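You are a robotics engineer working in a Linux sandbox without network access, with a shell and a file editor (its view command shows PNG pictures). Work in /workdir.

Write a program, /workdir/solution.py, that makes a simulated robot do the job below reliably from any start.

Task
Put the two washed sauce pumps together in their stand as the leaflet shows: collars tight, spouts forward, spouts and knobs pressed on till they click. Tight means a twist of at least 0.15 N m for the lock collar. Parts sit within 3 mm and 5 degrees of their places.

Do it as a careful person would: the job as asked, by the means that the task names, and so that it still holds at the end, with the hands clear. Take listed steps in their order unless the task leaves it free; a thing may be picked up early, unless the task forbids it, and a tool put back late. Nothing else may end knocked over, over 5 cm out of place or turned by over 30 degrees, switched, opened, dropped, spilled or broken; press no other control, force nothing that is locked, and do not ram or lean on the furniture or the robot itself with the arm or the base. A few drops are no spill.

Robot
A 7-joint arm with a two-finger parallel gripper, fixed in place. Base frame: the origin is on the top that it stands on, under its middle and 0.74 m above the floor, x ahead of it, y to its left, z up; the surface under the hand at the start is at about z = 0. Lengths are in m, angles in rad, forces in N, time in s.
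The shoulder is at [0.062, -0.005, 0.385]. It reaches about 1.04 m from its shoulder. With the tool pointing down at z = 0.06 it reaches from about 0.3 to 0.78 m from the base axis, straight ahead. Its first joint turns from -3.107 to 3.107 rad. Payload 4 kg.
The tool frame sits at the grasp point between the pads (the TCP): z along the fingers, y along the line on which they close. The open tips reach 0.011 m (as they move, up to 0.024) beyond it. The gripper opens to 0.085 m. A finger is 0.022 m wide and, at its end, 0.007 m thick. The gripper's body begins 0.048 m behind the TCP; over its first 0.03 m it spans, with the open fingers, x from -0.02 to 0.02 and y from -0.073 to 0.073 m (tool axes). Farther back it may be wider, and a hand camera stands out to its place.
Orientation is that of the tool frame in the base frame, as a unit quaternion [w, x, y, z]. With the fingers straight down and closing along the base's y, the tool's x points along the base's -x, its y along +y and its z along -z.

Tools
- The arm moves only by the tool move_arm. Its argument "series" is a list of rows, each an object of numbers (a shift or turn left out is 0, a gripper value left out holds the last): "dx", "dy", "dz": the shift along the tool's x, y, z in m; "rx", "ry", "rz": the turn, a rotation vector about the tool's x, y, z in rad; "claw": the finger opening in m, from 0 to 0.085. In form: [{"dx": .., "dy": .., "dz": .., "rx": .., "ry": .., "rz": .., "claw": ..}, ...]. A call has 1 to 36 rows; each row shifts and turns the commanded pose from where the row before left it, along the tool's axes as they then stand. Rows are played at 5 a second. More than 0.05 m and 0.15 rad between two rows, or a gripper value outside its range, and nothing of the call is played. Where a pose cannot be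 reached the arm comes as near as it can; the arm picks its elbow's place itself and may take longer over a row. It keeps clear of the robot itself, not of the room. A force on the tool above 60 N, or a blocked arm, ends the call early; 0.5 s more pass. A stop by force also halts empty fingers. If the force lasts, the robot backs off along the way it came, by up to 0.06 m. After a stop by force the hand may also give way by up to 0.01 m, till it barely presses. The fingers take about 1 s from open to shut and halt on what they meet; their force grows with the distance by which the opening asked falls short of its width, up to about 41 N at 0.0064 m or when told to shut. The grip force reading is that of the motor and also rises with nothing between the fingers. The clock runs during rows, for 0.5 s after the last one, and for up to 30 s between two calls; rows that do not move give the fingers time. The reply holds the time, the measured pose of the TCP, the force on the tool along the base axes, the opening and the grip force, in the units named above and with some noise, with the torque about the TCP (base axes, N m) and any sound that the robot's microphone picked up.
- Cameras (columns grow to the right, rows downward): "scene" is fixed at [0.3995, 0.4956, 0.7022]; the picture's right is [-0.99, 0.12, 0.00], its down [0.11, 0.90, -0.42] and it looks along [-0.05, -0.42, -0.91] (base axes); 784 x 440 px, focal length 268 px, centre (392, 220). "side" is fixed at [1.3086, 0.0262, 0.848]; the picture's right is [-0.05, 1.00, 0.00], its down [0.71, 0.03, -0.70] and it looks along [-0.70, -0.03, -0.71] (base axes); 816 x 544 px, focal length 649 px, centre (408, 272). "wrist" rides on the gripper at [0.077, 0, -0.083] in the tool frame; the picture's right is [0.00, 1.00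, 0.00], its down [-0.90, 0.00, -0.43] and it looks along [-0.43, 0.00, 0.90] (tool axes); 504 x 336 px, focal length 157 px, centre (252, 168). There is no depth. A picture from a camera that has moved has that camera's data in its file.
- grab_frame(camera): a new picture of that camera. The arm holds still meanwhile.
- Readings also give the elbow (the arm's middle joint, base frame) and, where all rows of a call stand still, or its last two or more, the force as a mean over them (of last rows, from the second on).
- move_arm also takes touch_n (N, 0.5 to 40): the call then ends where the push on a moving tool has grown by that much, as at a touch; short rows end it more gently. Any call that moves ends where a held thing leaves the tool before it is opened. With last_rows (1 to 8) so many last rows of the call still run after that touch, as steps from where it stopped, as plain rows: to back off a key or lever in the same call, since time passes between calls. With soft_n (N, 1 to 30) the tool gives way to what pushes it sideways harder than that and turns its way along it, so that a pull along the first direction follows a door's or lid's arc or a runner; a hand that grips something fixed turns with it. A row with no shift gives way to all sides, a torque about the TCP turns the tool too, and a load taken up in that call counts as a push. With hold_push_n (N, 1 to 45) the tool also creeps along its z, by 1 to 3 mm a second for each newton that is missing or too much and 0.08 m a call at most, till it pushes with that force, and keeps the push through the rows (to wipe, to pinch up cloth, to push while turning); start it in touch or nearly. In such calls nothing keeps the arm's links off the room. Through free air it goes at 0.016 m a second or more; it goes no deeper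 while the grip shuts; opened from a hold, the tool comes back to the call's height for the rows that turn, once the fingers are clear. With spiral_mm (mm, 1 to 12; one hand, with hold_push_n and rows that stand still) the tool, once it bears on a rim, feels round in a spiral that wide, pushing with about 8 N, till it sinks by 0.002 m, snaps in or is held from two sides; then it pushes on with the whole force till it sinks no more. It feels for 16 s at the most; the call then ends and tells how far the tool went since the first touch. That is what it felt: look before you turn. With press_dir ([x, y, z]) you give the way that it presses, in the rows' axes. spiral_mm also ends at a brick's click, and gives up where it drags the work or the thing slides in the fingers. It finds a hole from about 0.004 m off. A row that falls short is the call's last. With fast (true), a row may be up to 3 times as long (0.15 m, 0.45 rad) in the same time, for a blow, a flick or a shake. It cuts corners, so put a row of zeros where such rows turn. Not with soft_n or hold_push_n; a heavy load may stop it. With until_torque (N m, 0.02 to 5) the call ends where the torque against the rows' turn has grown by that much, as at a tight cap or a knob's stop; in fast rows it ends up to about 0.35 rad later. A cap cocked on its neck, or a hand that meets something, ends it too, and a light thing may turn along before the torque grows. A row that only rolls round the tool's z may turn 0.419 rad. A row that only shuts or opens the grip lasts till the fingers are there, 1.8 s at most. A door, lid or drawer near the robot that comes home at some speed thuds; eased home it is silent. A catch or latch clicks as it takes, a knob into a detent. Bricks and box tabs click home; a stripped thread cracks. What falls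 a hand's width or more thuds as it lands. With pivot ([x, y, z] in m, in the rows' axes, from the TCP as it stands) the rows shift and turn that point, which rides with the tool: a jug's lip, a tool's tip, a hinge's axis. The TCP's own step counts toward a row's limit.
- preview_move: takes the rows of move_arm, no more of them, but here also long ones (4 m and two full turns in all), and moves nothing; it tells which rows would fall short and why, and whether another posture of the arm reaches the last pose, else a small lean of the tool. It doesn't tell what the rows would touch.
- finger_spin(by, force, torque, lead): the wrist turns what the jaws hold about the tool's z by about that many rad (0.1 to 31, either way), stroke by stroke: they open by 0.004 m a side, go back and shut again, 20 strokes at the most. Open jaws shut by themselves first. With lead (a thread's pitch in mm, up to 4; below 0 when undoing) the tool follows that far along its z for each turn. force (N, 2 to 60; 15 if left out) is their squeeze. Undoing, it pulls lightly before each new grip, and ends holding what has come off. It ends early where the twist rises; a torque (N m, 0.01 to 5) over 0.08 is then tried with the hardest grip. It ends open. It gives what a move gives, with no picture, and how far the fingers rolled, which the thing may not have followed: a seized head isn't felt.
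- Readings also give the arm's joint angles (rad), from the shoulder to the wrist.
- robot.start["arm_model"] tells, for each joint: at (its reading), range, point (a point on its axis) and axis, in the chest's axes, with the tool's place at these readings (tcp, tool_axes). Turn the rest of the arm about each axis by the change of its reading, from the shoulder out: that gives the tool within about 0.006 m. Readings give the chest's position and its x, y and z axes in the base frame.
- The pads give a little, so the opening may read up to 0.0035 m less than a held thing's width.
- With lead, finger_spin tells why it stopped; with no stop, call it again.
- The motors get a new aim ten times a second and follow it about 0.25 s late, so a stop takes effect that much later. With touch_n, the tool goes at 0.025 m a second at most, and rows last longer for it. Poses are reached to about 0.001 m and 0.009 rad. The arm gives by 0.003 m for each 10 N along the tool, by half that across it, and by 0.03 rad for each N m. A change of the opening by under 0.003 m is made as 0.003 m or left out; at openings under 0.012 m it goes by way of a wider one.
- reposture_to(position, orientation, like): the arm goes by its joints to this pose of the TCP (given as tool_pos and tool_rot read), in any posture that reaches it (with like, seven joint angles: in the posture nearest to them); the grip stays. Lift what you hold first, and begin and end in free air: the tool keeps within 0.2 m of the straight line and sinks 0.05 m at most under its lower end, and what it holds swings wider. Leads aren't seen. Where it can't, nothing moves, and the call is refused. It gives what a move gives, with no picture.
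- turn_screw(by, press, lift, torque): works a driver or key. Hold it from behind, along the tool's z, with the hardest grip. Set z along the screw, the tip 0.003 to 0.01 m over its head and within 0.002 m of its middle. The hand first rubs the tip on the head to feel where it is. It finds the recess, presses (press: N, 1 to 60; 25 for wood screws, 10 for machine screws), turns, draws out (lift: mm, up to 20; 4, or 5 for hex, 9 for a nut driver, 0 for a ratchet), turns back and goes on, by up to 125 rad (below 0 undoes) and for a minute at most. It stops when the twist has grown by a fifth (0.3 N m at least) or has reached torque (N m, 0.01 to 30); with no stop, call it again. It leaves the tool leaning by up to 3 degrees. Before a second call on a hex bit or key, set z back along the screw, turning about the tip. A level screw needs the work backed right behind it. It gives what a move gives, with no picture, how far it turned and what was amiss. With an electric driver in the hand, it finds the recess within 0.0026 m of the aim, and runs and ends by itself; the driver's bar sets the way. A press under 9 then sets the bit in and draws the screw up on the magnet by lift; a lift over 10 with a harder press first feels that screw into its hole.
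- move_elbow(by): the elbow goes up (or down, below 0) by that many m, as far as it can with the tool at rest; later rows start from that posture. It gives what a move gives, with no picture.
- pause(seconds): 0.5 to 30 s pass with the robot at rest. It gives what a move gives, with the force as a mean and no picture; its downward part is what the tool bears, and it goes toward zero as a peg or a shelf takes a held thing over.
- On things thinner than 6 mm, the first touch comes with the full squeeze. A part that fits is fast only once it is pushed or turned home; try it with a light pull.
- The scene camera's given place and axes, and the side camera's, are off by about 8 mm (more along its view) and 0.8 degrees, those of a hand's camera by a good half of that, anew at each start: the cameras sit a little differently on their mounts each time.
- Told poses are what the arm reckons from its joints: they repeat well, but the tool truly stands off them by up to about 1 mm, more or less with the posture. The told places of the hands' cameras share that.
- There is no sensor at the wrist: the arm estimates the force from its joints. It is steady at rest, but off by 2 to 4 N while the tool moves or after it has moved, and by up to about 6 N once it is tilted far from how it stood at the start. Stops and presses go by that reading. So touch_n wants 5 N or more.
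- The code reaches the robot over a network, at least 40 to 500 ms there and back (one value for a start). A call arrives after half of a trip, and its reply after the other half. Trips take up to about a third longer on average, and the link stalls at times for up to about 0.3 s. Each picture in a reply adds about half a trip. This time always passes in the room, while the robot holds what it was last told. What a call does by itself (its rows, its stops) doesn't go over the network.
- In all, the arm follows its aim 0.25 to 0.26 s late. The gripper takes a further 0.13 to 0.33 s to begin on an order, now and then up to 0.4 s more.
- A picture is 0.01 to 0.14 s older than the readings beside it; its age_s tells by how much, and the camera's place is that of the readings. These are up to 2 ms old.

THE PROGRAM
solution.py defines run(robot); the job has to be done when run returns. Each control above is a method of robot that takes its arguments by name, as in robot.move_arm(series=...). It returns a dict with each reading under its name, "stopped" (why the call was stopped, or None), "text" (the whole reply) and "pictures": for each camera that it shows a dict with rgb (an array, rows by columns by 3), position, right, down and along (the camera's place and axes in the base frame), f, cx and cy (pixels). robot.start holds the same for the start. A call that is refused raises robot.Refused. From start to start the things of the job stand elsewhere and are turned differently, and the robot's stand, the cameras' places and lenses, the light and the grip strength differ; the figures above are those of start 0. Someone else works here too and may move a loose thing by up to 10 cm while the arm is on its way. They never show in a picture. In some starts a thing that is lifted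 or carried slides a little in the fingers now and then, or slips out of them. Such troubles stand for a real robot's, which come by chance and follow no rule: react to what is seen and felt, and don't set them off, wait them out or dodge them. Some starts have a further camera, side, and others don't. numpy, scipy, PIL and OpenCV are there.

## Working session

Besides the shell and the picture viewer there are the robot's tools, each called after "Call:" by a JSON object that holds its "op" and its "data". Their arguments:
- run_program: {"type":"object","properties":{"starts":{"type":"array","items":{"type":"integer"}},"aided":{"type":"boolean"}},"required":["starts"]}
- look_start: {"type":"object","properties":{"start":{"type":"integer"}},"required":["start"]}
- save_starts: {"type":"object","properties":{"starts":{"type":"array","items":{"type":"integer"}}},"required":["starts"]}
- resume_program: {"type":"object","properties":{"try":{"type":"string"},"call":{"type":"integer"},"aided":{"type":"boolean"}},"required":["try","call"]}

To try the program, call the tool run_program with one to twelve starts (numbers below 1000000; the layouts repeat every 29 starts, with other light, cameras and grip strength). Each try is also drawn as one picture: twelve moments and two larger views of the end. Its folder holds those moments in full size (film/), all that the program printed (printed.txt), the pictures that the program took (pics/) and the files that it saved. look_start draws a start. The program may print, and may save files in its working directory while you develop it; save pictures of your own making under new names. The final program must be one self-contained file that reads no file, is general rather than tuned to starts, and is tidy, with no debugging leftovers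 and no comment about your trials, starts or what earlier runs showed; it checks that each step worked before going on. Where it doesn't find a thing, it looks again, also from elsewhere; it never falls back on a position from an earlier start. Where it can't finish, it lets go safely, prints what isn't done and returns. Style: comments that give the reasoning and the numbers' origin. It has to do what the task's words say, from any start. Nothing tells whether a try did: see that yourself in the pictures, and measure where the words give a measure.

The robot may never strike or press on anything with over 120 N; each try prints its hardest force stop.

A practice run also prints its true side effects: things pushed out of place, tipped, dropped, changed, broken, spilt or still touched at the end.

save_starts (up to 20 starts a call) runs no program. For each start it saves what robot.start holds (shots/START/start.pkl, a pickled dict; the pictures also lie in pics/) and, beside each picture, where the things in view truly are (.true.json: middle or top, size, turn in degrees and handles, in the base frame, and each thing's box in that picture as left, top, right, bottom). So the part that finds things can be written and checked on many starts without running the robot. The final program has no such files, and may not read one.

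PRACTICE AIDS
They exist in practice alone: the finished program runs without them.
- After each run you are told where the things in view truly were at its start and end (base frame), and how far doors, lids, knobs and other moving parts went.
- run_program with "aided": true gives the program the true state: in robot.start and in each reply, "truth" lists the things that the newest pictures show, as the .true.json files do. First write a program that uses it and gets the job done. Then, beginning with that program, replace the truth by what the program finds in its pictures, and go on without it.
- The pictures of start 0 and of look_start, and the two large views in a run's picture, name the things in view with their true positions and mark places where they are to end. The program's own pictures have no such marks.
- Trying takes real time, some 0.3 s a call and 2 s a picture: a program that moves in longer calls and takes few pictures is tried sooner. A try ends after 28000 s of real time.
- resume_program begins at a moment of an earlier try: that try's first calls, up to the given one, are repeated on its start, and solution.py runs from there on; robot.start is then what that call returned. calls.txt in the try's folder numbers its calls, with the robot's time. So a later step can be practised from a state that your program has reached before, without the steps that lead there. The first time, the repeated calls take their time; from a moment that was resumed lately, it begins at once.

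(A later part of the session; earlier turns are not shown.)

Call:
{"op": "run_program", "data": {"starts": [130,118], "aided": true}}

```text
start 130: the program ran to its end; ended at 472 s after 334 calls; force stops 0; side effects: none; picture: runs/027_start130/film.png
truly, at the start (base frame, m): sauce jar middle [0.482, -0.688, 0.062], turned 26.0 degrees; pump cover middle [0.174, -0.771, 0.029], turned 79.0 degrees; valve ball middle [0.524, -0.388, 0.009], turned -150.0 degrees; pump plunger middle [0.24, -0.173, 0.077], turned -90.0 degrees; portion ring middle [0.419, 0.101, 0.008], turned 134.0 degrees; outlet valve middle [0.265, -0.215, 0.011], turned 8.0 degrees; sauce jar middle [0.483, -0.47, 0.06], turned 3.0 degrees; pump cover middle [0.207, -0.418, 0.055], turned 171.0 degrees; valve ball middle [0.213, -0.233, 0.009], turned 76.0 degrees; pump plunger middle [0.24, -0.114, 0.077], turned -90.0 degrees; portion ring middle [0.222, -0.3, 0.008], turned 72.0 degrees; outlet valve middle [0.514, -0.084, 0.011], turned -47.0 degrees; lock collar middle [0.4, -0.093, 0.017], turned -90.0 degrees; ketchup knob middle [0.4, -0.02, 0.021], turned -90.0 degrees; sauce spout middle [0.459, -0.303, 0.013], turned 14.0 degrees; lock collar middle [0.338, -0.065, 0.017], turned -87.0 degrees
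truly, at the end (base frame, m): sauce jar middle [0.336, -0.293, 0.062], turned 90.0 degrees; pump cover middle [0.174, -0.771, 0.029], turned 79.0 degrees; valve ball middle [0.524, -0.388, 0.009], turned -150.0 degrees; pump plunger middle [0.24, -0.173, 0.077], turned -90.0 degrees; portion ring middle [0.419, 0.101, 0.008], turned 134.0 degrees; outlet valve middle [0.366, -0.153, 0.019], turned -34.0 degrees; sauce jar middle [0.335, -0.389, 0.062], turned 90.0 degrees; pump cover middle [0.335, -0.389, 0.081], turned 90.0 degrees; valve ball middle [0.213, -0.233, 0.009], turned 76.0 degrees; pump plunger middle [0.24, -0.114, 0.077], turned -90.0 degrees; portion ring middle [0.445, -0.053, 0.016], turned 115.0 degrees; outlet valve middle [0.514, -0.084, 0.011], turned -47.0 degrees; lock collar middle [0.4, -0.093, 0.017], turned -90.0 degrees; ketchup knob middle [0.4, -0.02, 0.021], turned -90.0 degrees; sauce spout middle [0.397, -0.579, 0.021], turned -178.0 degrees; lock collar middle [0.338, -0.065, 0.017], turned -87.0 degrees
Trying again, as the fingers missed the part.
Trying again, as no grip on the cover was found.
Trying again, as no grip on the cover was found.
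Trying again, as no grip on the cover was found.
Trying again, as no grip on the cover was found.
Trying again, as no grip on the cover was found.
Trying again, as no grip on the cover was found.
Stopped, as no grip on the cover was found. Not done: cover in place (yellow knob pump), ball in place (red knob pump), ball in place (yellow knob pump), plunger in place (red knob pump), plunger in place (yellow knob pump), collar in place (red knob pump), collar tight (red knob pump), centred (red knob pump), collar in place (yellow knob pump), collar tight (yellow knob pump), centred (yellow knob pump), ring in place (red knob pump), ring in place (yellow knob pump), red knob in place (red knob pump), knob pressed on (red knob pump), yellow knob in place (yellow knob pump), knob pressed on (yellow knob pump), valve in place (red knob pump), valve in place (yellow knob pump), spout in place (red knob pump), spout forward and pressed on (red knob pump), spout in place (yellow knob pump), spout forward and pressed on (yellow knob pump), centred at the end (red knob pump), centred at the end (yellow knob pump).

start 118: the program ran to its end; ended at 1233 s after 849 calls; force stops 0; side effects: none; picture: runs/027_start118/film.png
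truly, at the start (base frame, m): sauce jar middle [0.323, -0.813, 0.058], turned -80.0 degrees; pump cover middle [0.529, -0.478, 0.055], turned -77.0 degrees; valve ball middle [0.331, -0.183, 0.017], turned -15.0 degrees; pump plunger middle [0.29, -0.223, 0.077], turned -90.0 degrees; portion ring middle [0.268, -0.366, 0.008], turned 52.0 degrees; outlet valve middle [0.558, -0.315, 0.011], turned 74.0 degrees; sauce jar middle [0.487, -0.802, 0.061], turned -69.0 degrees; pump cover middle [0.318, -0.604, 0.063], turned 84.0 degrees; valve ball middle [0.559, -0.003, 0.009], turned -104.0 degrees; pump plunger middle [0.29, -0.164, 0.077], turned -90.0 degrees; portion ring middle [0.309, -0.095, 0.016], turned -32.0 degrees; outlet valve middle [0.355, -0.269, 0.011], turned 128.0 degrees; lock collar middle [0.45, -0.143, 0.017], turned -90.0 degrees; ketchup knob middle [0.45, -0.07, 0.021], turned -90.0 degrees; sauce spout middle [0.427, -0.014, 0.015], turned 121.0 degrees; lock collar middle [0.378, -0.137, 0.017], turned -90.0 degrees
truly, at the end (base frame, m): sauce jar middle [0.386, -0.341, 0.062], turned -90.0 degrees; pump cover middle [0.386, -0.438, 0.081], turned 89.0 degrees; valve ball middle [0.369, -0.439, 0.041], turned -61.0 degrees; pump plunger middle [0.367, -0.438, 0.123], turned -114.0 degrees; portion ring middle [0.367, -0.438, 0.149], turned -169.0 degrees; outlet valve middle [0.42, -0.341, 0.131], turned 16.0 degrees; sauce jar middle [0.386, -0.439, 0.062], turned -90.0 degrees; pump cover middle [0.386, -0.341, 0.081], turned 91.0 degrees; valve ball middle [0.369, -0.341, 0.041], turned 79.0 degrees; pump plunger middle [0.368, -0.341, 0.123], turned 169.0 degrees; portion ring middle [0.368, -0.341, 0.149], turned -111.0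 degrees; outlet valve middle [0.419, -0.438, 0.131], turned 41.0 degrees; lock collar middle [0.368, -0.341, 0.132], turned 52.0 degrees; ketchup knob middle [0.367, -0.438, 0.195], turned -171.0 degrees; sauce spout middle [0.443, -0.439, 0.152], turned 90.0 degrees; lock collar middle [0.368, -0.438, 0.132], turned 140.0 degrees
Both pumps are assembled.
```

```bash
cd /workdir; sed -n 14,75p runs/027_start130/log.txt | cut -c1-170; echo; grep -v "inhand\|aim mouth\|measured\|way\|took" runs/027_start118/log.txt | cut -c1-150 | tail -n +2 | awk '/spout|!!|RECOV|ELBOW|HEARD|plan [0-9][0-9]|end|jar/'
```

```text
 125  198 p26  plan 3.2 w30 lean 3/3 open 52/42 -> jar mat
 133  209 p27  took spout [459.6 -302.3 13.1] y103 t107.7 err[0.6 0.7 0.1] moved [0.2 0.2 0.0] w30.0
 133  209 p27  way 39 foot [44, 89, 120, 135, 135, 135, 134, 134, 43]
 136  216 p28  inhand spout [391.3 -578.5 55.2] y-88 t107.2 err[-1.7 0.5 0.2] d [-2.7 -0.0 0.1] [-2.3 -0.8  0.6] s0.62
 136  216 p28  aim mouth [0.0 0.0 0.0] seat [0.0 0.0 0.0]
 139  219 p29  inhand spout [391.9 -579.1 56.4] y-87 t107.9 err[-3.1 -0.1 0.4] d [-1.3 -0.1 0.1] [-2.8  0.1  0.7] s0.59
 139  219 p29  aim mouth [0.0 0.0 -0.0] seat [0.0 0.0 -0.0]
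 144  225 p29  short 1.8 off [0.1 -0.4]
 154  239 p31  seen ring [222.2 -300.5 8.0] y-44 t0.0 err[0.2 -0.5 -0.0] b0.61
 156  244 p31  plan 0.9 w24 lean 0/0 open 46/36 -> parts mat
 164  254 p32  took ring [222.2 -300.4 8.0] y46 t0.0 err[0.2 -0.4 -0.0] moved [0.1 0.0 -0.0] w23.9
 164  254 p32  way 30 foot [44, 59, 74, 74, 74, 74, 74, 74, 43]
 167  259 p33  inhand ring [445.2 -51.9 51.5] y90 t0.3 err[0.2 1.1 -0.5] d [-0.5 -0.0 0.0] [ 0.  0. -0.] s0.67
 167  259 p33  aim mouth [0.0 0.0 0.0] seat [0.0 0.0 0.0]
 172  264 p33  short -0.0 off [0.5 0.7]
 174  267 p33 == jar in place red  real 214
 182  275 p35  seen jar [485.6 -469.0 61.0] y93 t6.6 err[2.6 1.0 1.0] b0.70
 184  278 p35  plan 0.0 w58 lean 7/0 open 80/70 -> stand
 192  289 p36  took jar [485.6 -469.1 60.8] y93 t6.7 err[2.6 0.9 0.8] moved [-0.1 -0.1 -0.1] w58.4
 192  289 p36  way 20 foot [45, 46, 76, 77, 78, 79, 80, 81, 82]
 195  294 p37  inhand jar [335.9 -390.0 136.2] y180 t0.2 err[-0.1 1.0 0.2] d [0.1 -0.0 0.0] [ 0. -0.  0.] s0.51
 195  294 p37  aim mouth [-0.9 0.8 39.2] seat [-0.9 0.8 0.2]
 200  302 p37  short 0.9 off [-0.3 0.1]
 208  309 p39  measured
 208  309 p39  accept jar [335.5 -386.8 62.5] y180 t1.4 err[1.5 1.2 0.5] rel [-0.4 3.0 0.6] 179.8 b0.68
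 208  309 p39 == jar in place yel  real 241
 216  318 p41  seen jar [483.8 -687.7 62.8] y116 t0.6 err[1.8 0.3 0.8] b0.72
 218  322 p41  plan 2.2 w58 lean 15/15 open 80/70 -> stand
 226  334 p42  took jar [483.7 -687.6 62.8] y-64 t0.5 err[1.7 0.4 0.8] moved [-0.2 0.1 0.0] w58.0
 226  334 p42  way 29 foot [54, 53, 66, 75, 133, 140, 142, 144, 82]
 229  338 p43  inhand jar [334.9 -291.2 134.1] y-0 t1.9 err[0.9 0.8 1.1] d [-1.3 0.1 1.1] [-0.  -1.8  0.1] s0.67
 229  338 p43  aim mouth [0.1 -0.9 39.0] seat [0.1 -0.9 0.0]
 234  346 p43  short 1.0 off [0.2 -0.9]
 242  354 p45  measured
 242  354 p45  accept jar [336.5 -292.1 62.4] y-0 t0.3 err[0.5 0.9 0.4] rel [0.2 -1.0 0.4] -0.1 b0.70
 242  354 p45 == cover in place red  real 270
 250  362 p47  seen cover [208.0 -417.5 55.6] y81 t0.8 err[1.0 0.5 0.6] b0.60
 252  369 p47  plan 0.4 w62 lean 1/1 open 84/74 -> jar
 260  380 p48  took cover [208.0 -417.3 55.2] y81 t0.6 err[1.0 0.7 0.2] moved [-0.0 0.2 -0.4] w62.0
 260  380 p48  way 23 foot [44, 44, 94, 134, 134, 134, 134, 134, 151]
 263  385 p49  inhand cover [334.9 -387.5 206.7] y-0 t1.4 err[1.9 0.5 0.7] d [-0.6 0.0 -0.2] [-0.1 -0.6 -0. ] s0.59
 263  385 p49  aim mouth [-0.9 -0.1 90.0] seat [-0.9 -0.1 0.0]
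 268  396 p49  short 0.3 off [1.4 -1.0]
 276  405 p51  measured
 276  405 p51  accept cover [335.9 -388.4 81.5] y-0 t0.7 err[0.9 0.6 0.5] rel [1.0 -2.1 -0.1] 0.0 b0.62
 276  405 p51 == cover in place yel  real 300
 284  413 p53  seen cover [173.8 -770.8 28.4] y-34 t78.5 err[-0.2 0.2 -0.6] b0.51
 284  413 p53  no plan
 284  413 p53 MAKE ROOM
 284  413 p53 !! make_room no grip on the cover was found
 284  413 p53 RECOVER no grip on the cover was found
 292  422 p55  seen cover [173.7 -770.4 28.4] y-31 t78.6 err[-0.3 0.6 -0.6] b0.48
 292  422 p55  no plan
 292  422 p55 MAKE ROOM
 292  422 p55 !! make_room no grip on the cover was found
 292  422 p55 RECOVER no grip on the cover was found
 300  431 p57  seen cover [173.0 -770.7 27.8] y-30 t78.2 err[-1.0 0.3 -1.2] b0.48
 300  431 p57  no plan
 300  431 p57 MAKE ROOM
 300  431 p57 !! make_room no grip on the cover was found
 300  431 p57 RECOVER no grip on the cover was found
 308  440 p59  seen cover [173.5 -770.5 28.9] y-30 t78.4 err[-0.5 0.5 -0.1] b0.48

  61   94 p15 == jar in place red  real 85
  69  108 p17  seen jar [486.7 -804.4 59.8] y20 t6.7 err[-0.3 -2.4 -1.2] b0.65
  95  144 p21  accept jar [386.0 -439.3 62.0] y-0 t0.5 err[1.0 -0.3 -0.0] rel [1.0 -0.2 -0.0] 0.2 b0.72
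  95  144 p21 == jar in place yel  real 120
 103  151 p23  seen jar [323.5 -813.3 58.8] y10 t9.0 err[0.5 -0.3 0.8] b0.69
 129  185 p27  accept jar [385.9 -342.8 61.7] y-0 t0.6 err[0.9 0.2 -0.3] rel [0.6 -1.0 -0.3] 0.2 b0.73
 139  197 p29  plan 0.3 w62 lean 1/1 open 84/74 -> jar
 173  242 p35  plan 0.2 w62 lean 1/1 open 84/74 -> jar
 564  869 p97 HEARD snap
 617  926 p103 HEARD snap
 713 1044 p115 == spout in place red  real 947
 721 1051 p117  seen spout [429.0 -14.0 14.4] y-129 t108.8 err[2.0 0.0 -0.6] b0.58
 723 1062 p117  plan 13.6 w30 lean 49/61 open 52/42 -> cover rest t1
 726 1067 p118 ELBOW [127.9 414.1 353.0] [ 1.4  1.6  1.   2.3  0.7 -0.4 -2.6]
 756 1104 p121  seen spout [436.2 -456.2 151.9] y-44 t1.4 err[0.2 -0.2 -1.1] b0.59
 762 1112 p123  accept spout [436.3 -456.4 152.3] y-44 t2.1 err[0.3 -0.4 -0.7] rel [0.5 -0.6 0.8] -42.4 b0.60
 762 1112 p123 == spout forward and pressed on red  real 1005
 772 1128 p123 HEARD snap
 783 1138 p125  accept spout [442.4 -439.2 152.2] y-1 t1.0 err[-0.6 -0.2 0.2] rel [0.9 -0.1 0.0] -0.1 b0.26
 783 1138 p125 == spout in place yel  real 1041
 791 1149 p127  seen spout [243.1 69.2 13.1] y114 t107.7 b0.62
 793 1158 p127  plan 14.1 w30 lean 48/61 open 52/42 -> cover rest t1
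 818 1190 p131  seen spout [436.0 -359.1 153.1] y-45 t1.1 b0.61
 824 1197 p133  accept spout [436.3 -359.1 152.4] y-45 t1.9 rel [0.4 -1.2 1.2] -45.8 b0.58
 824 1197 p133 == spout forward and pressed on yel  real 1089
 836 1216 p133 HEARD snap
 847 1228 p135  accept spout [442.8 -339.3 151.7] y4 t0.5 rel [0.1 -0.4 0.0] 3.0 b0.24
 847 1228 p135 == centred at the end red  real 1134
 847 1228 p135 == centred at the end yel  real 1134
 849 1233 p135 end real 1136
```

View /workdir/runs/027_start130/film.png

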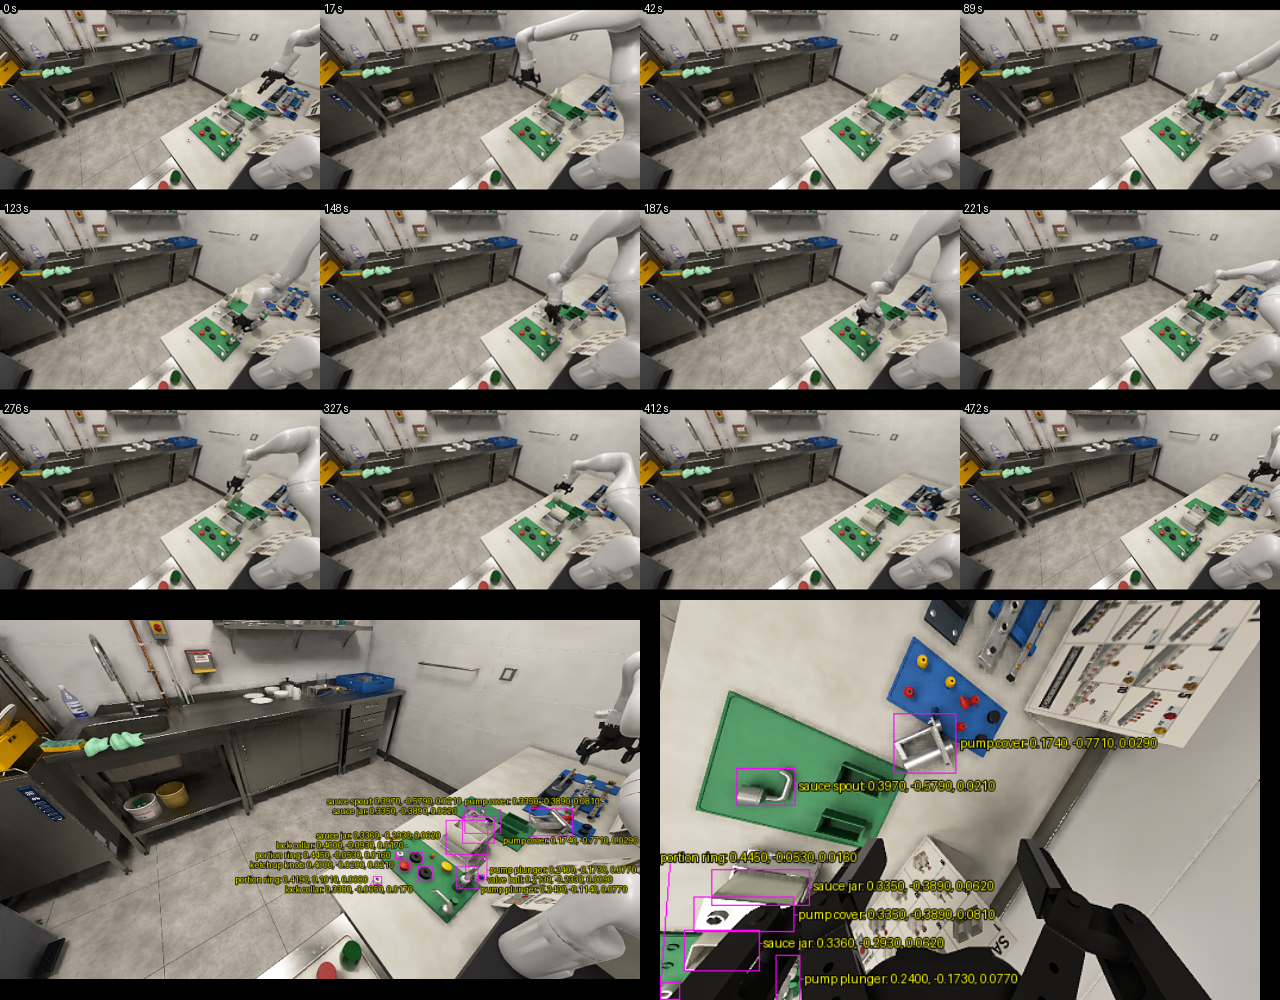

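```bash
cd /workdir && wc -l src/*.py && cat src/a_base.py src/b_shape.py src/c_models.py
```

```text
   100 src/a_base.py
   168 src/b_shape.py
   299 src/c_models.py
   312 src/d_vision.py
   207 src/e_arm.py
   205 src/f_room.py
   342 src/g_find.py
   103 src/h_survey.py
   312 src/i_grasp.py
   284 src/j_handle.py
   385 src/k_job.py
  2717 total
import contextlib
import copy
import dataclasses
import functools
import heapq
import itertools

import numpy as np
import cv2
from scipy.optimize import linprog
from scipy.spatial import cKDTree
from scipy.spatial.transform import Rotation

MM = 0.001
DEG = np.pi / 180
EX, EY, EZ = np.eye(3)


# ---------------------------------------------------------------------------
# Rigid motions. A pose is a 4 x 4 matrix, in metres.
# ---------------------------------------------------------------------------

def norm(v):
    return np.linalg.norm(v, axis=-1)


def unit(v):
    v = np.asarray(v, float)
    return v / np.maximum(norm(v), 1e-12)[..., None]


def rot(v):
    return cv2.Rodrigues(np.asarray(v, float))[0]


def rotvec(R):
    return Rotation.from_matrix(R).as_rotvec()


def pose(p=(0, 0, 0), R=None):
    T = np.eye(4)
    T[:3, 3] = p
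    if R is not None:
        T[:3, :3] = R
    return T


def turn(axis, angle):
    return pose(R=rot(np.asarray(axis) * angle))


def flat(x, y, z=0.0, yaw=0.0):
    """An upright pose."""
    return pose((x, y, z), rot(EZ * yaw))


def up(h):
    return pose((0, 0, h))


def inv(T):
    return pose(-T[:3, :3].T @ T[:3, 3], T[:3, :3].T)


def apply(T, P):
    return np.asarray(P) @ T[:3, :3].T + T[:3, 3]


def yaw_of(T):
    return np.arctan2(T[1, 0] - T[0, 1], T[0, 0] + T[1, 1])


def tilt_of(T):
    return np.arccos(np.clip(T[2, 2], -1, 1))


def wrap(a):
    return (a + np.pi) % (2 * np.pi) - np.pi


def between(a, b):
    """The shortest rotation that takes the direction a to b."""
    axis = np.cross(a, b)
    return rot(unit(axis) * np.arctan2(norm(axis), np.dot(a, b)))


def gap(A, B):
    """Distance and angle between two poses."""
    return norm(A[:3, 3] - B[:3, 3]), norm(rotvec(A[:3, :3].T @ B[:3, :3]))


def blend(A, B, s):
    step = rotvec(A[:3, :3].T @ B[:3, :3]) * s
    return pose(A[:3, 3] + s * (B[:3, 3] - A[:3, 3]), A[:3, :3] @ rot(step))


def across(axis):
    """Two unit vectors square to an axis and to each other."""
    u = unit(np.cross(axis, EX if abs(axis[0]) < 0.9 else EY))
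    return u, np.cross(axis, u)


# ---------------------------------------------------------------------------
# Shapes: the edges that a camera sees, and the solids that hide or block.
# ---------------------------------------------------------------------------

# What the samples along a round solid stand for.
FLANK, SPHERE, POLISHED = range(3)
# Polished steel mirrors the ceiling's light where its face is within these angles of the right
# slant: round the tube, and along it.
GLINT_WIDTH, GLINT_LENGTH = 19 * DEG, 25 * DEG


class Shape:
    """A rigid thing made of boxes and rods. It is described in mm and kept in m.

    An edge sample has a point, a tangent, and a shade: a direction in which the
    picture gets brighter across the edge, or zero where that can't be told.
    """

    def __init__(self, step=3.0):
        self.step = step
        self.fixed = np.zeros((0, 9))
        self.rounds = np.zeros((0, 9))
        self.boxes = np.zeros((0, 6))
        self.rods = np.zeros((0, 7))

    def _spread(self, length):
        n = max(2, round(length / self.step))
        return ((np.arange(n) + 0.5) / n)[:, None]

    def _add(self, P, T, shade):
        rows = np.hstack(np.broadcast_arrays(P * MM, T, np.asarray(shade, float)))
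        self.fixed = np.vstack([self.fixed, rows])

    def line(self, a, b, shade=(0, 0, 0)):
        a, b = np.array(a, float), np.array(b, float)
        self._add(a + self._spread(norm(b - a)) * (b - a), unit(b - a), shade)

    def frame(self, x0, x1, y0, y1, z, shade=0, corner=0):
        """A level rectangle; shade 1 is brighter outside, -1 brighter inside."""
        for x, side in ((x0, -1), (x1, 1)):
            self.line((x, y0 + corner, z), (x, y1 - corner, z), shade * side * EX)
        for y, side in ((y0, -1), (y1, 1)):
            self.line((x0 + corner, y, z), (x1 - corner, y, z), shade * side * EY)

    def circle(self, centre, r, shade=0):
        """A level circle; shade as for a frame."""
        a = 2 * np.pi * self._spread(max(2 * np.pi * r, 16 * self.step))
        out = np.cos(a) * EX + np.sin(a) * EY
        self._add(np.array(centre) + r * out, np.cross(EZ, out), shade * out)

    def outline(self, a, b, r, r2=None, sort=FLANK):
        """The two flanks of a rod or cone, which depend on the point of view."""
        a, b = np.array(a, float), np.array(b, float)
        s = self._spread(norm(b - a))
        r2 = r if r2 is None else r2
        rows = np.broadcast_arrays((a + s * (b - a)) * MM, unit(b - a))
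        rest = np.broadcast_arrays((r + s * (r2 - r)) * MM, (r2 - r) / norm(b - a), sort)
        self.rounds = np.vstack([self.rounds, np.hstack([*rows, *rest])])

    def sphere(self, centre, r):
        a = np.pi * (np.arange(12) + 0.5) / 12
        rows = [[*np.array(centre) * MM, 0, 0, 0, r * MM, t, SPHERE] for t in a]
        self.rounds = np.vstack([self.rounds, rows])

    def box(self, x0, x1, y0, y1, z0, z1):
        self.boxes = np.vstack([self.boxes, np.array([x0, y0, z0, x1, y1, z1]) * MM])

    def rod(self, a, b, r):
        self.rods = np.vstack([self.rods, np.array([*a, *b, r]) * MM])

    def drum(self, x, r, z0, z1, ends=(True, True)):
        """An upright cylinder with its edges."""
        self.rod((x, 0, z0), (x, 0, z1), r)
        self.outline((x, 0, z0), (x, 0, z1), r)
        for z, seen in zip((z0, z1), ends):
            if seen:
                self.circle((x, 0, z), r)

    def edges(self, eye, zenith):
        """Points, tangents and shades of all edges; eye and zenith are in the shape's frame."""
        # Light falls from above, so the fixed shades hold only for a thing that is upright.
        P, T, shades = [self.fixed[:, :3]], [self.fixed[:, 3:6]], [self.fixed[:, 6:] * (zenith[2] > 0.7)]
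        C, A, (r, slope, sort) = self.rounds[:, :3], self.rounds[:, 3:6], self.rounds[:, 6:].T
        sight, ball = eye - C, sort == SPHERE
        high = np.sum(sight * A, 1)
        toward = sight - high[:, None] * A
        far = np.maximum(norm(toward), 1e-6)
        toward = toward / far[:, None]
        lean = np.where(ball, r / far, (r + slope * high) / far)
        # On a thin polished tube the glint is far plainer than the flanks, and stands in for them.
        mirror = unit(unit(sight) + zenith)
        slant = np.sum(mirror * A, 1)
        glint = (sort == POLISHED) & (np.abs(slant) < np.sin(GLINT_LENGTH))
        toward[glint], lean[glint] = unit(mirror - slant[:, None] * A)[glint], np.cos(GLINT_WIDTH)
        side = np.cross(A, toward)
        if ball.any():
            u, v = across(toward[ball][0])
            side[ball] = np.outer(np.cos(slope[ball]), u) + np.outer(np.sin(slope[ball]), v)
        # An eye within the cone sees no flank; the samples then sink into the solid.
        r = np.where(np.abs(lean) < 1, r, 0)[:, None]
        lean = np.clip(lean, -1, 1)[:, None]
        for sign in (1, -1):
            out = lean * toward + sign * np.sqrt(1 - lean ** 2) * side
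            P.append(C + r * out)
            T.append(np.where(ball[:, None], np.cross(toward, side), A + slope[:, None] * out))
            shades.append(-sign * side * glint[:, None])
        return np.vstack(P), np.vstack(T), np.vstack(shades)

    def hides(self, P, eye, grow=-0.3 * MM):
        """Whether a solid lies between each point and the eye (all in the shape's frame)."""
        D = eye - P
        hidden = np.zeros(len(P), bool)
        if len(self.boxes):
            rate = 1 / np.where(np.abs(D) < 1e-9, 1e-9, D)[:, None]
            t0 = (self.boxes[:, :3] - grow - P[:, None]) * rate
            t1 = (self.boxes[:, 3:] + grow - P[:, None]) * rate
            enter = np.maximum(np.minimum(t0, t1).max(2), 0)
            hidden |= (enter < np.minimum(np.maximum(t0, t1).min(2), 1)).any(1)
        if len(self.rods):
            start, span = self.rods[:, :3], self.rods[:, 3:6] - self.rods[:, :3]
            axis, offset = unit(span), P[:, None] - start
            h, dh = np.sum(offset * axis, 2), D @ axis.T
            dh = np.where(np.abs(dh) < 1e-9, 1e-9, dh)
            a = np.maximum(np.sum(D * D, 1)[:, None] - dh * dh, 1e-12)
            b = np.sum(offset * D[:, None], 2) - h * dh
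            c = np.sum(offset * offset, 2) - h * h - (self.rods[:, 6] + grow) ** 2
            root = np.sqrt(np.maximum(b * b - a * c, 0))
            t0, t1 = (-grow - h) / dh, (norm(span) + grow - h) / dh
            enter = np.maximum(np.maximum((-b - root) / a, np.minimum(t0, t1)), 0)
            hidden |= (enter < np.minimum(np.minimum((root - b) / a, np.maximum(t0, t1)), 1)).any(1)
        return hidden

    def distance(self, P):
        """Signed distance of points (in the shape's frame) from the solids."""
        d = np.full(len(P), np.inf)
        for box in self.boxes:
            q = np.maximum(box[:3] - P, P - box[3:])
            d = np.minimum(d, norm(np.maximum(q, 0)) + np.minimum(q.max(1), 0))
        for rod in self.rods:
            span, offset = rod[3:6] - rod[:3], P - rod[:3]
            h = offset @ unit(span)
            wide = np.sqrt(np.maximum(np.sum(offset * offset, 1) - h * h, 0)) - rod[6]
            long = np.maximum(-h, h - norm(span))
            outside = np.hypot(np.maximum(wide, 0), np.maximum(long, 0))
            d = np.minimum(d, outside + np.minimum(np.maximum(wide, long), 0))
        return d

    def cloud(self, step):
        """Points on the faces of the solids, about step mm apart."""
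        def ticks(a, b):
            return np.linspace(a, b, max(2, round((b - a) / (step * MM)) + 1))

        points = []
        for box in self.boxes:
            grid = np.stack(np.meshgrid(*map(ticks, box[:3], box[3:])), -1).reshape(-1, 3)
            points.append(grid[((grid == box[:3]) | (grid == box[3:])).any(1)])
        for rod in self.rods:
            start, span, r = rod[:3], rod[3:6] - rod[:3], rod[6]
            u, v = across(unit(span))
            hoops = [(h, r) for h in ticks(0, norm(span))]
            hoops += [(h, q) for h in (0, norm(span)) for q in ticks(0, r)[:-1]]
            for h, q in hoops:
                a = np.linspace(0, 2 * np.pi, max(12, round(2 * np.pi * q / (step * MM))), False)
                points.append(start + h * unit(span) + q * (np.outer(np.cos(a), u)
                                                            + np.outer(np.sin(a), v)))
        return np.vstack(points)


# ---------------------------------------------------------------------------
# The things of the job. All sizes are in mm and were measured in close pictures.
# A part's frame has z up and x forward as it is mounted, and its foot at z = 0.
# ---------------------------------------------------------------------------

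UPRIGHT, ON_SIDE, UPSIDE_DOWN = (0, 0, -1), (1, 0, 0), (0, 0, 1)
# Heights over the table: of a mat, and of the plate of a cover that sits on its jar.
MAT_TOP, PLATE_TOP = 8 * MM, 119.7 * MM


class Kind(Shape):
    """A shape with what is needed to find and to hold it.

    turns: how many turns about z look alike (0 for a round thing).
    rests: the directions, in its frame, that may point down when it lies loose.
    falls: further such directions, that come about only by a fall.
    twins: half turns (about these axes) after which it has much the same outline.
    holds: where the pads may sit, as (from, to, width, closing way or None, cost):
           a line between two faces, or the axis of a round section.
    """

    def __init__(self, name, step, turns=1, rests=(UPRIGHT,), falls=(), twins=(), colour=None):
        super().__init__(step)
        self.name, self.turns, self.twins, self.colour = name, turns, twins, colour
        self.rests, self.falls = [unit(d) for d in rests], [unit(d) for d in falls]
        self.holds = []

    def hold(self, a, b, width, closing=None, cost=0.0):
        self.holds.append((np.array(a) * MM, np.array(b) * MM, width * MM, closing, cost))

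    def finish(self, step=4):
        self.points = self.cloud(step)
        self.middle = (self.points.min(0) + self.points.max(0)) / 2
        self.radius = norm(self.points - self.middle).max()
        return self


def make_jar():
    k = Kind('jar', 4, 2, falls=(ON_SIDE, (0, 1, 0), UPSIDE_DOWN))
    k.frame(-53.7, 53.7, -28.7, 28.7, 108, shade=-1, corner=4)
    k.frame(-51, 51, -26, 26, 108, shade=1, corner=3)
    k.frame(-54, 54, -29, 29, 0, corner=4)
    k.box(-54, 54, -29, 29, 0, 3)
    for s in (-1, 1):
        k.box(*sorted((51 * s, 54 * s)), -29, 29, 0, 108)
        k.box(-54, 54, *sorted((26 * s, 29 * s)), 0, 108)
        for y in (-29, 29):
            k.line((54 * s, y, 4), (54 * s, y, 104))
        k.hold((38 * s, 0, 84), (38 * s, 0, 108), 58, EY, 1.5)
        k.hold((52.5 * s, 0, 84), (52.5 * s, 0, 108), 3, EX, 3.0)
        k.hold((0, 27.5 * s, 84), (0, 27.5 * s, 108), 3, EY, 3.0)
    k.hold((0, 0, 84), (0, 0, 108), 58, EY)
    return k.finish()


def make_cover():
    # Toppled, it rests on an edge of its plate and on the foot of its cylinder or riser.
    k = Kind('cover', 4, 1, (UPRIGHT, (0, 1, -0.16), (0, -1, -0.16)),
             ((-1, 0, -0.25), (1, 0, -0.2), (0.16, 0, 1)), (EZ,))
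    k.frame(-55.7, 55.7, -30.7, 30.7, 93.7)
    k.frame(-55.7, 55.7, -30.7, 30.7, 90.6)
    k.box(-55.7, 55.7, -30.7, 30.7, 90.6, 93.7)
    k.frame(-50, 50, -25, 25, 81)
    k.box(-50, 50, -25, 25, 81, 90.6)
    k.drum(-17, 16.5, 0, 81, (True, False))
    k.drum(32, 5.75, 2, 81, (False, False))
    k.box(0, 32, -5.5, 5.5, 2, 12)
    k.step = 2.5
    k.drum(-17, 16.2, 93.7, 110.2)
    k.circle((-17, 0, 110.2), 13.3)
    k.drum(32, 10.7, 93.7, 102.7)
    k.circle((32, 0, 102.7), 8)
    # The plate's edges fix its heading in the fingers; the round neck does not.
    k.hold((-16, 0, 92), (6, 0, 92), 62, EY)
    k.hold((-17, 0, 94), (-17, 0, 110), 32.8, None, 1.5)
    k.hold((-17, 0, 50), (-17, 0, 76), 33, None, 3.0)
    # Lying in a tight spot, it can still be pinched across plate and lip, between neck and nipple.
    for s in (-1, 1):
        k.hold((10, 10 * s, 87.3), (10, 24 * s, 87.3), 12.7, EZ, 5.0)
    return k.finish()


def make_ball():
    k = Kind('ball', 2, 0, colour='blue')
    k.sphere((0, 0, 8.5), 8.5)
    # Three drums stand for the sphere, and keep within its outline.
    for r, h in ((8, 2.8), (6, 6), (3, 8)):
        k.rod((0, 0, 8.5 - h), (0, 0, 8.5 + h), r)
    k.hold((0, 0, 7), (0, 0, 10), 17)
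    return k.finish(3)


def make_plunger():
    k = Kind('plunger', 2.5, 0, falls=(ON_SIDE,))
    k.drum(0, 12.25, 0, 5)
    k.rod((0, 0, 5), (0, 0, 57), 10)
    k.drum(0, 12.25, 57, 69)
    k.drum(0, 5.9, 69, 129, (False, True))
    k.drum(0, 3.75, 129, 137, (False, True))
    k.hold((0, 0, 104), (0, 0, 129), 12)
    k.hold((0, 0, 72), (0, 0, 94), 12, None, 1.0)
    return k.finish()


def make_collar():
    k = Kind('collar', 2.5, 0, falls=(ON_SIDE, UPSIDE_DOWN), twins=(EY,), colour='black')
    k.drum(0, 21.5, 0, 18)
    k.circle((0, 0, 18), 7.7)
    k.circle((0, 0, 0), 17.5)
    k.hold((0, 0, 2), (0, 0, 18), 43)
    k.hold((-20, 0, 9), (20, 0, 9), 18, EZ, 2.0)
    return k.finish()


def make_ring():
    k = Kind('ring', 2, 0, (UPRIGHT, ON_SIDE))
    k.drum(0, 11.85, 0, 16)
    for z in (0, 16):
        k.circle((0, 0, z), 6.85, shade=1)
    k.hold((0, 0, 1), (0, 0, 16), 24)
    k.hold((-11, 0, 8), (11, 0, 8), 16, EZ, 2.0)
    return k.finish(3)


def make_knob(colour):
    k = Kind(colour + ' knob', 2.5, 0, falls=(UPSIDE_DOWN, (1, 0, -0.33)), colour=colour)
    k.drum(0, 14, 0, 12, (True, False))
    k.drum(0, 18, 12, 22)
    k.rod((0, 0, 22), (0, 0, 26), 13)
    k.hold((0, 0, 12), (0, 0, 23), 36)
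    return k.finish()


def make_valve():
    k = Kind('valve', 1.5, 0, (UPRIGHT, ON_SIDE), twins=(EX,), colour='orange')
    k.drum(0, 6.95, 0, 16, (True, False))
    k.outline((0, 0, 16), (0, 0, 22), 6.95, 3.2)
    k.circle((0, 0, 22), 3.2)
    k.rod((0, 0, 16), (0, 0, 22), 3.2)
    k.hold((0, 0, 5), (0, 0, 16), 13.9)
    k.hold((-3, 0, 11), (3, 0, 11), 22, EZ, 2.0)
    return k.finish(3)


def make_spout():
    # It can't stand; it lies on the cup's shoulder and on the tube.
    k = Kind('spout', 2, 1, ((0, 1, 0.326), (0, -1, 0.326)))
    k.drum(0, 15, 0, 26.9)
    k.circle((0, 0, 0), 12.4)
    k.outline((0, 0, 26.9), (0, 0, 33), 15, 6.4)
    k.rod((0, 0, 26.9), (0, 0, 30), 10)
    tube = [(0, 0, 33), (0, 0, 47), (3, 0, 53.3), (9.5, 0, 56), (45, 0, 56), (51.5, 0, 53.3), (58, 0, 41)]
    for a, b in zip(tube, tube[1:]):
        k.outline(a, b, 5.5, sort=POLISHED)
        k.rod(a, b, 5.5)
    k.weight = np.array([16, 0, 43]) * MM
    # Flat pads on the tube's bend fix its heading; on the cup they do not.
    k.hold((2, 0, 36), (2, 0, 59), 10.8, EY)
    k.hold((0, 0, 3), (0, 0, 26), 30, None, 3.0)
    k.hold((0, 0, 34), (0, 0, 47), 10.8, EX, 4.0)
    for down in k.rests:
        k.hold((12, 0, 56), (32, 0, 56), 10.8, unit(np.cross(down, EX)), 4.0)
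    return k.finish(3)


BAY_PITCH = 97.6


def make_stand():
    k = Kind('stand', 4, 2)
    k.box(-61, 61, -85, 85, 0, 8)
    for y in (-BAY_PITCH / 2, BAY_PITCH / 2):
        k.frame(-57.9, 57.9, y - 33.3, y + 33.3, 47.7, shade=1, corner=3)
        k.frame(-62.2, 62.2, y - 36.7, y + 36.7, 47.7, shade=-1, corner=3)
        for s in (-1, 1):
            k.box(*sorted((58 * s, 62 * s)), y - 36.5, y + 36.5, 8, 47.7)
            k.box(-62, 62, *sorted((y + 33.5 * s, y + 36.5 * s)), 8, 47.7)
    return k.finish(5)


PLUNGER_HOLDERS = ((-105.5, -83), (-105.5, -23.5))
SPOUT_PEGS = ((-123.6, 34.2), (-123.6, 88.4))
MAT_HALF = np.array([149, 109]) * MM


def make_mat(name):
    k = Kind(name, 5, 1, colour='green')
    k.frame(-149.5, 149.5, -109.5, 109.5, 7.5, shade=1, corner=6)
    k.box(-149.5, 149.5, -109.5, 109.5, 0, 7.5)
    if name == 'jar mat':
        for y in (-55.5, 55.5):
            k.box(-111, -28, y - 21, y + 21, 8, 41)
    else:
        for x, y in PLUNGER_HOLDERS:
            k.rod((x, y, 8), (x, y, 35), 17)
        for x, y in SPOUT_PEGS:
            k.rod((x, y, 8), (x, y, 21), 10.6)
        for y in (-77, -25):
            k.rod((116, y, 8), (116, y, 11), 7.5)
    return k.finish(6)


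def make_blue_mat():
    """The nearest thing of the job next door: a mat with eight jets and caps standing on it."""
    k = Kind('blue mat', 5, 1, colour='blue')
    k.frame(-124, 124, -62, 62, 6, shade=1, corner=3)
    k.box(-124, 124, -62, 62, 0, 6)
    for x, y in itertools.product((-93, -31, 31, 93), (-31, 31)):
        k.rod((x, y, 6), (x, y, 35), 14 if x == -93 else 11)
    return k.finish(6)


def make_surroundings():
    """What the hand keeps out of at both ends of the bench, in the stand's frame: the rest of
    the job next door with its leaflet, and the trolley with its tumblers."""
    k = Kind('surroundings', 6)
    k.box(-320, -40, -900, -630, 0, 120)
    k.box(-520, -320, -900, -620, 0, 280)
    k.box(-500, 60, 620, 900, 0, 200)
    return k.finish(25)


def make_leaflet():
    """The board in its own plane: x goes down along it to its foot, z out of its print."""
    k = Kind('leaflet', 6)
    k.frame(-298, 0, -210, 210, 0)
    k.box(-298, 0, -210, 210, -4, 0)
    return k.finish(8)


def make_pedestal():
    """The robot's own foot, plate, column and camera post, in the base frame."""
    k = Kind('pedestal', 6)
    k.rod((0, 0, 0), (0, 0, 50), 142)
    k.box(-110, 125, -134, 221, 50, 92)
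    k.rod((60, 0, 92), (60, 0, 440), 58)
    k.rod((-55, 190, 92), (-55, 190, 700), 45)
    return k.finish(12)


JAR, COVER, BALL, PLUNGER = make_jar(), make_cover(), make_ball(), make_plunger()
COLLAR, RING, VALVE, SPOUT = make_collar(), make_ring(), make_valve(), make_spout()
RED_KNOB, YELLOW_KNOB = make_knob('red'), make_knob('yellow')
STAND, LEAFLET, PEDESTAL = make_stand(), make_leaflet(), make_pedestal()
JAR_MAT, PARTS_MAT = make_mat('jar mat'), make_mat('parts mat')
BLUE_MAT, SURROUNDINGS = make_blue_mat(), make_surroundings()
SEATS = {PLUNGER: PLUNGER_HOLDERS, SPOUT: SPOUT_PEGS}
# The parts of the set, those first that are the hardest to mistake.
KIT = {RED_KNOB: 1, YELLOW_KNOB: 1, BALL: 2, VALVE: 2, COVER: 2, JAR: 2, COLLAR: 2, PLUNGER: 2,
       SPOUT: 2, RING: 2}


def tip_reach(width):
    """How far the tips stand beyond the TCP: each finger swings on a link of 57.5 mm."""
    return np.sqrt((57.5 * MM) ** 2 - (width / 2 - 5.5 * MM) ** 2) - 33 * MM


def make_pads():
    """The edges of the wide open fingers' pads that the hand's camera sees, in the tool frame.
    A pad is a grey block with round corners, faced with 1.3 mm of black rubber."""
    k, tip = Kind('pads', 2), tip_reach(85 * MM) / MM
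    for s in (-1, 1):
        face, block, back = 42.5 * s, 43.8 * s, 49.8 * s
        k.line((6, face, tip), (-6, face, tip), -s * EY)
        k.line((-11, face, tip - 6), (-11, face, tip - 35), -s * EY)
        k.line((10.1, block, tip - 2.1), (10.1, back - s, tip - 2.1), EZ)
        k.line((11, block, tip - 5), (11, block, tip - 35), s * EY)
        k.line((11, back, tip - 14), (11, back, tip - 35), -s * EY)
        k.line((11, block + s, tip - 37.3), (11, back - s, tip - 37.3), EZ)
    k.middle = np.zeros(3)
    return k


PADS = make_pads()


@functools.lru_cache(maxsize=None)
def hand(width_mm):
    """The gripper and the wrist in the tool frame. All but the fingers has 3 mm to spare."""
    k, h, tip = Shape(), width_mm / 2, tip_reach(width_mm * MM) / MM
    for s in (-1, 1):
        k.box(-11, 11, *sorted((s * h, s * (h + 7))), tip - 38, tip)
        k.box(-11, 11, *sorted((s * (h + 6), s * (h + 13))), tip - 45, tip - 5)
        k.box(-16, 16, *sorted((s * (h + 10), s * (h + 25))), tip - 50, tip - 27)
        k.box(-20, 20, *sorted((s * (h + 4), s * (h + 39))), -70, tip - 36)
    wide = max(69, h + 37)
    k.box(-23, 23, -wide, wide, -98, -44)
    k.rod((0, 0, -92), (0, 0, -200), 47)
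    k.rod((0, 0, -200), (0, 0, -360), 58)
    k.box(-61, -30, -25, 25, -122, -79)
    k.box(40, 81, -49, 49, -175, -129)
    # The camera's own housing comes last: it blocks, but it hides nothing from the camera.
    k.box(30, 101, -16, 16, -130, -79)
    k.corners = k.cloud(40)
    k.seen = Shape()
    k.seen.boxes = k.boxes[:9]
    return k
```

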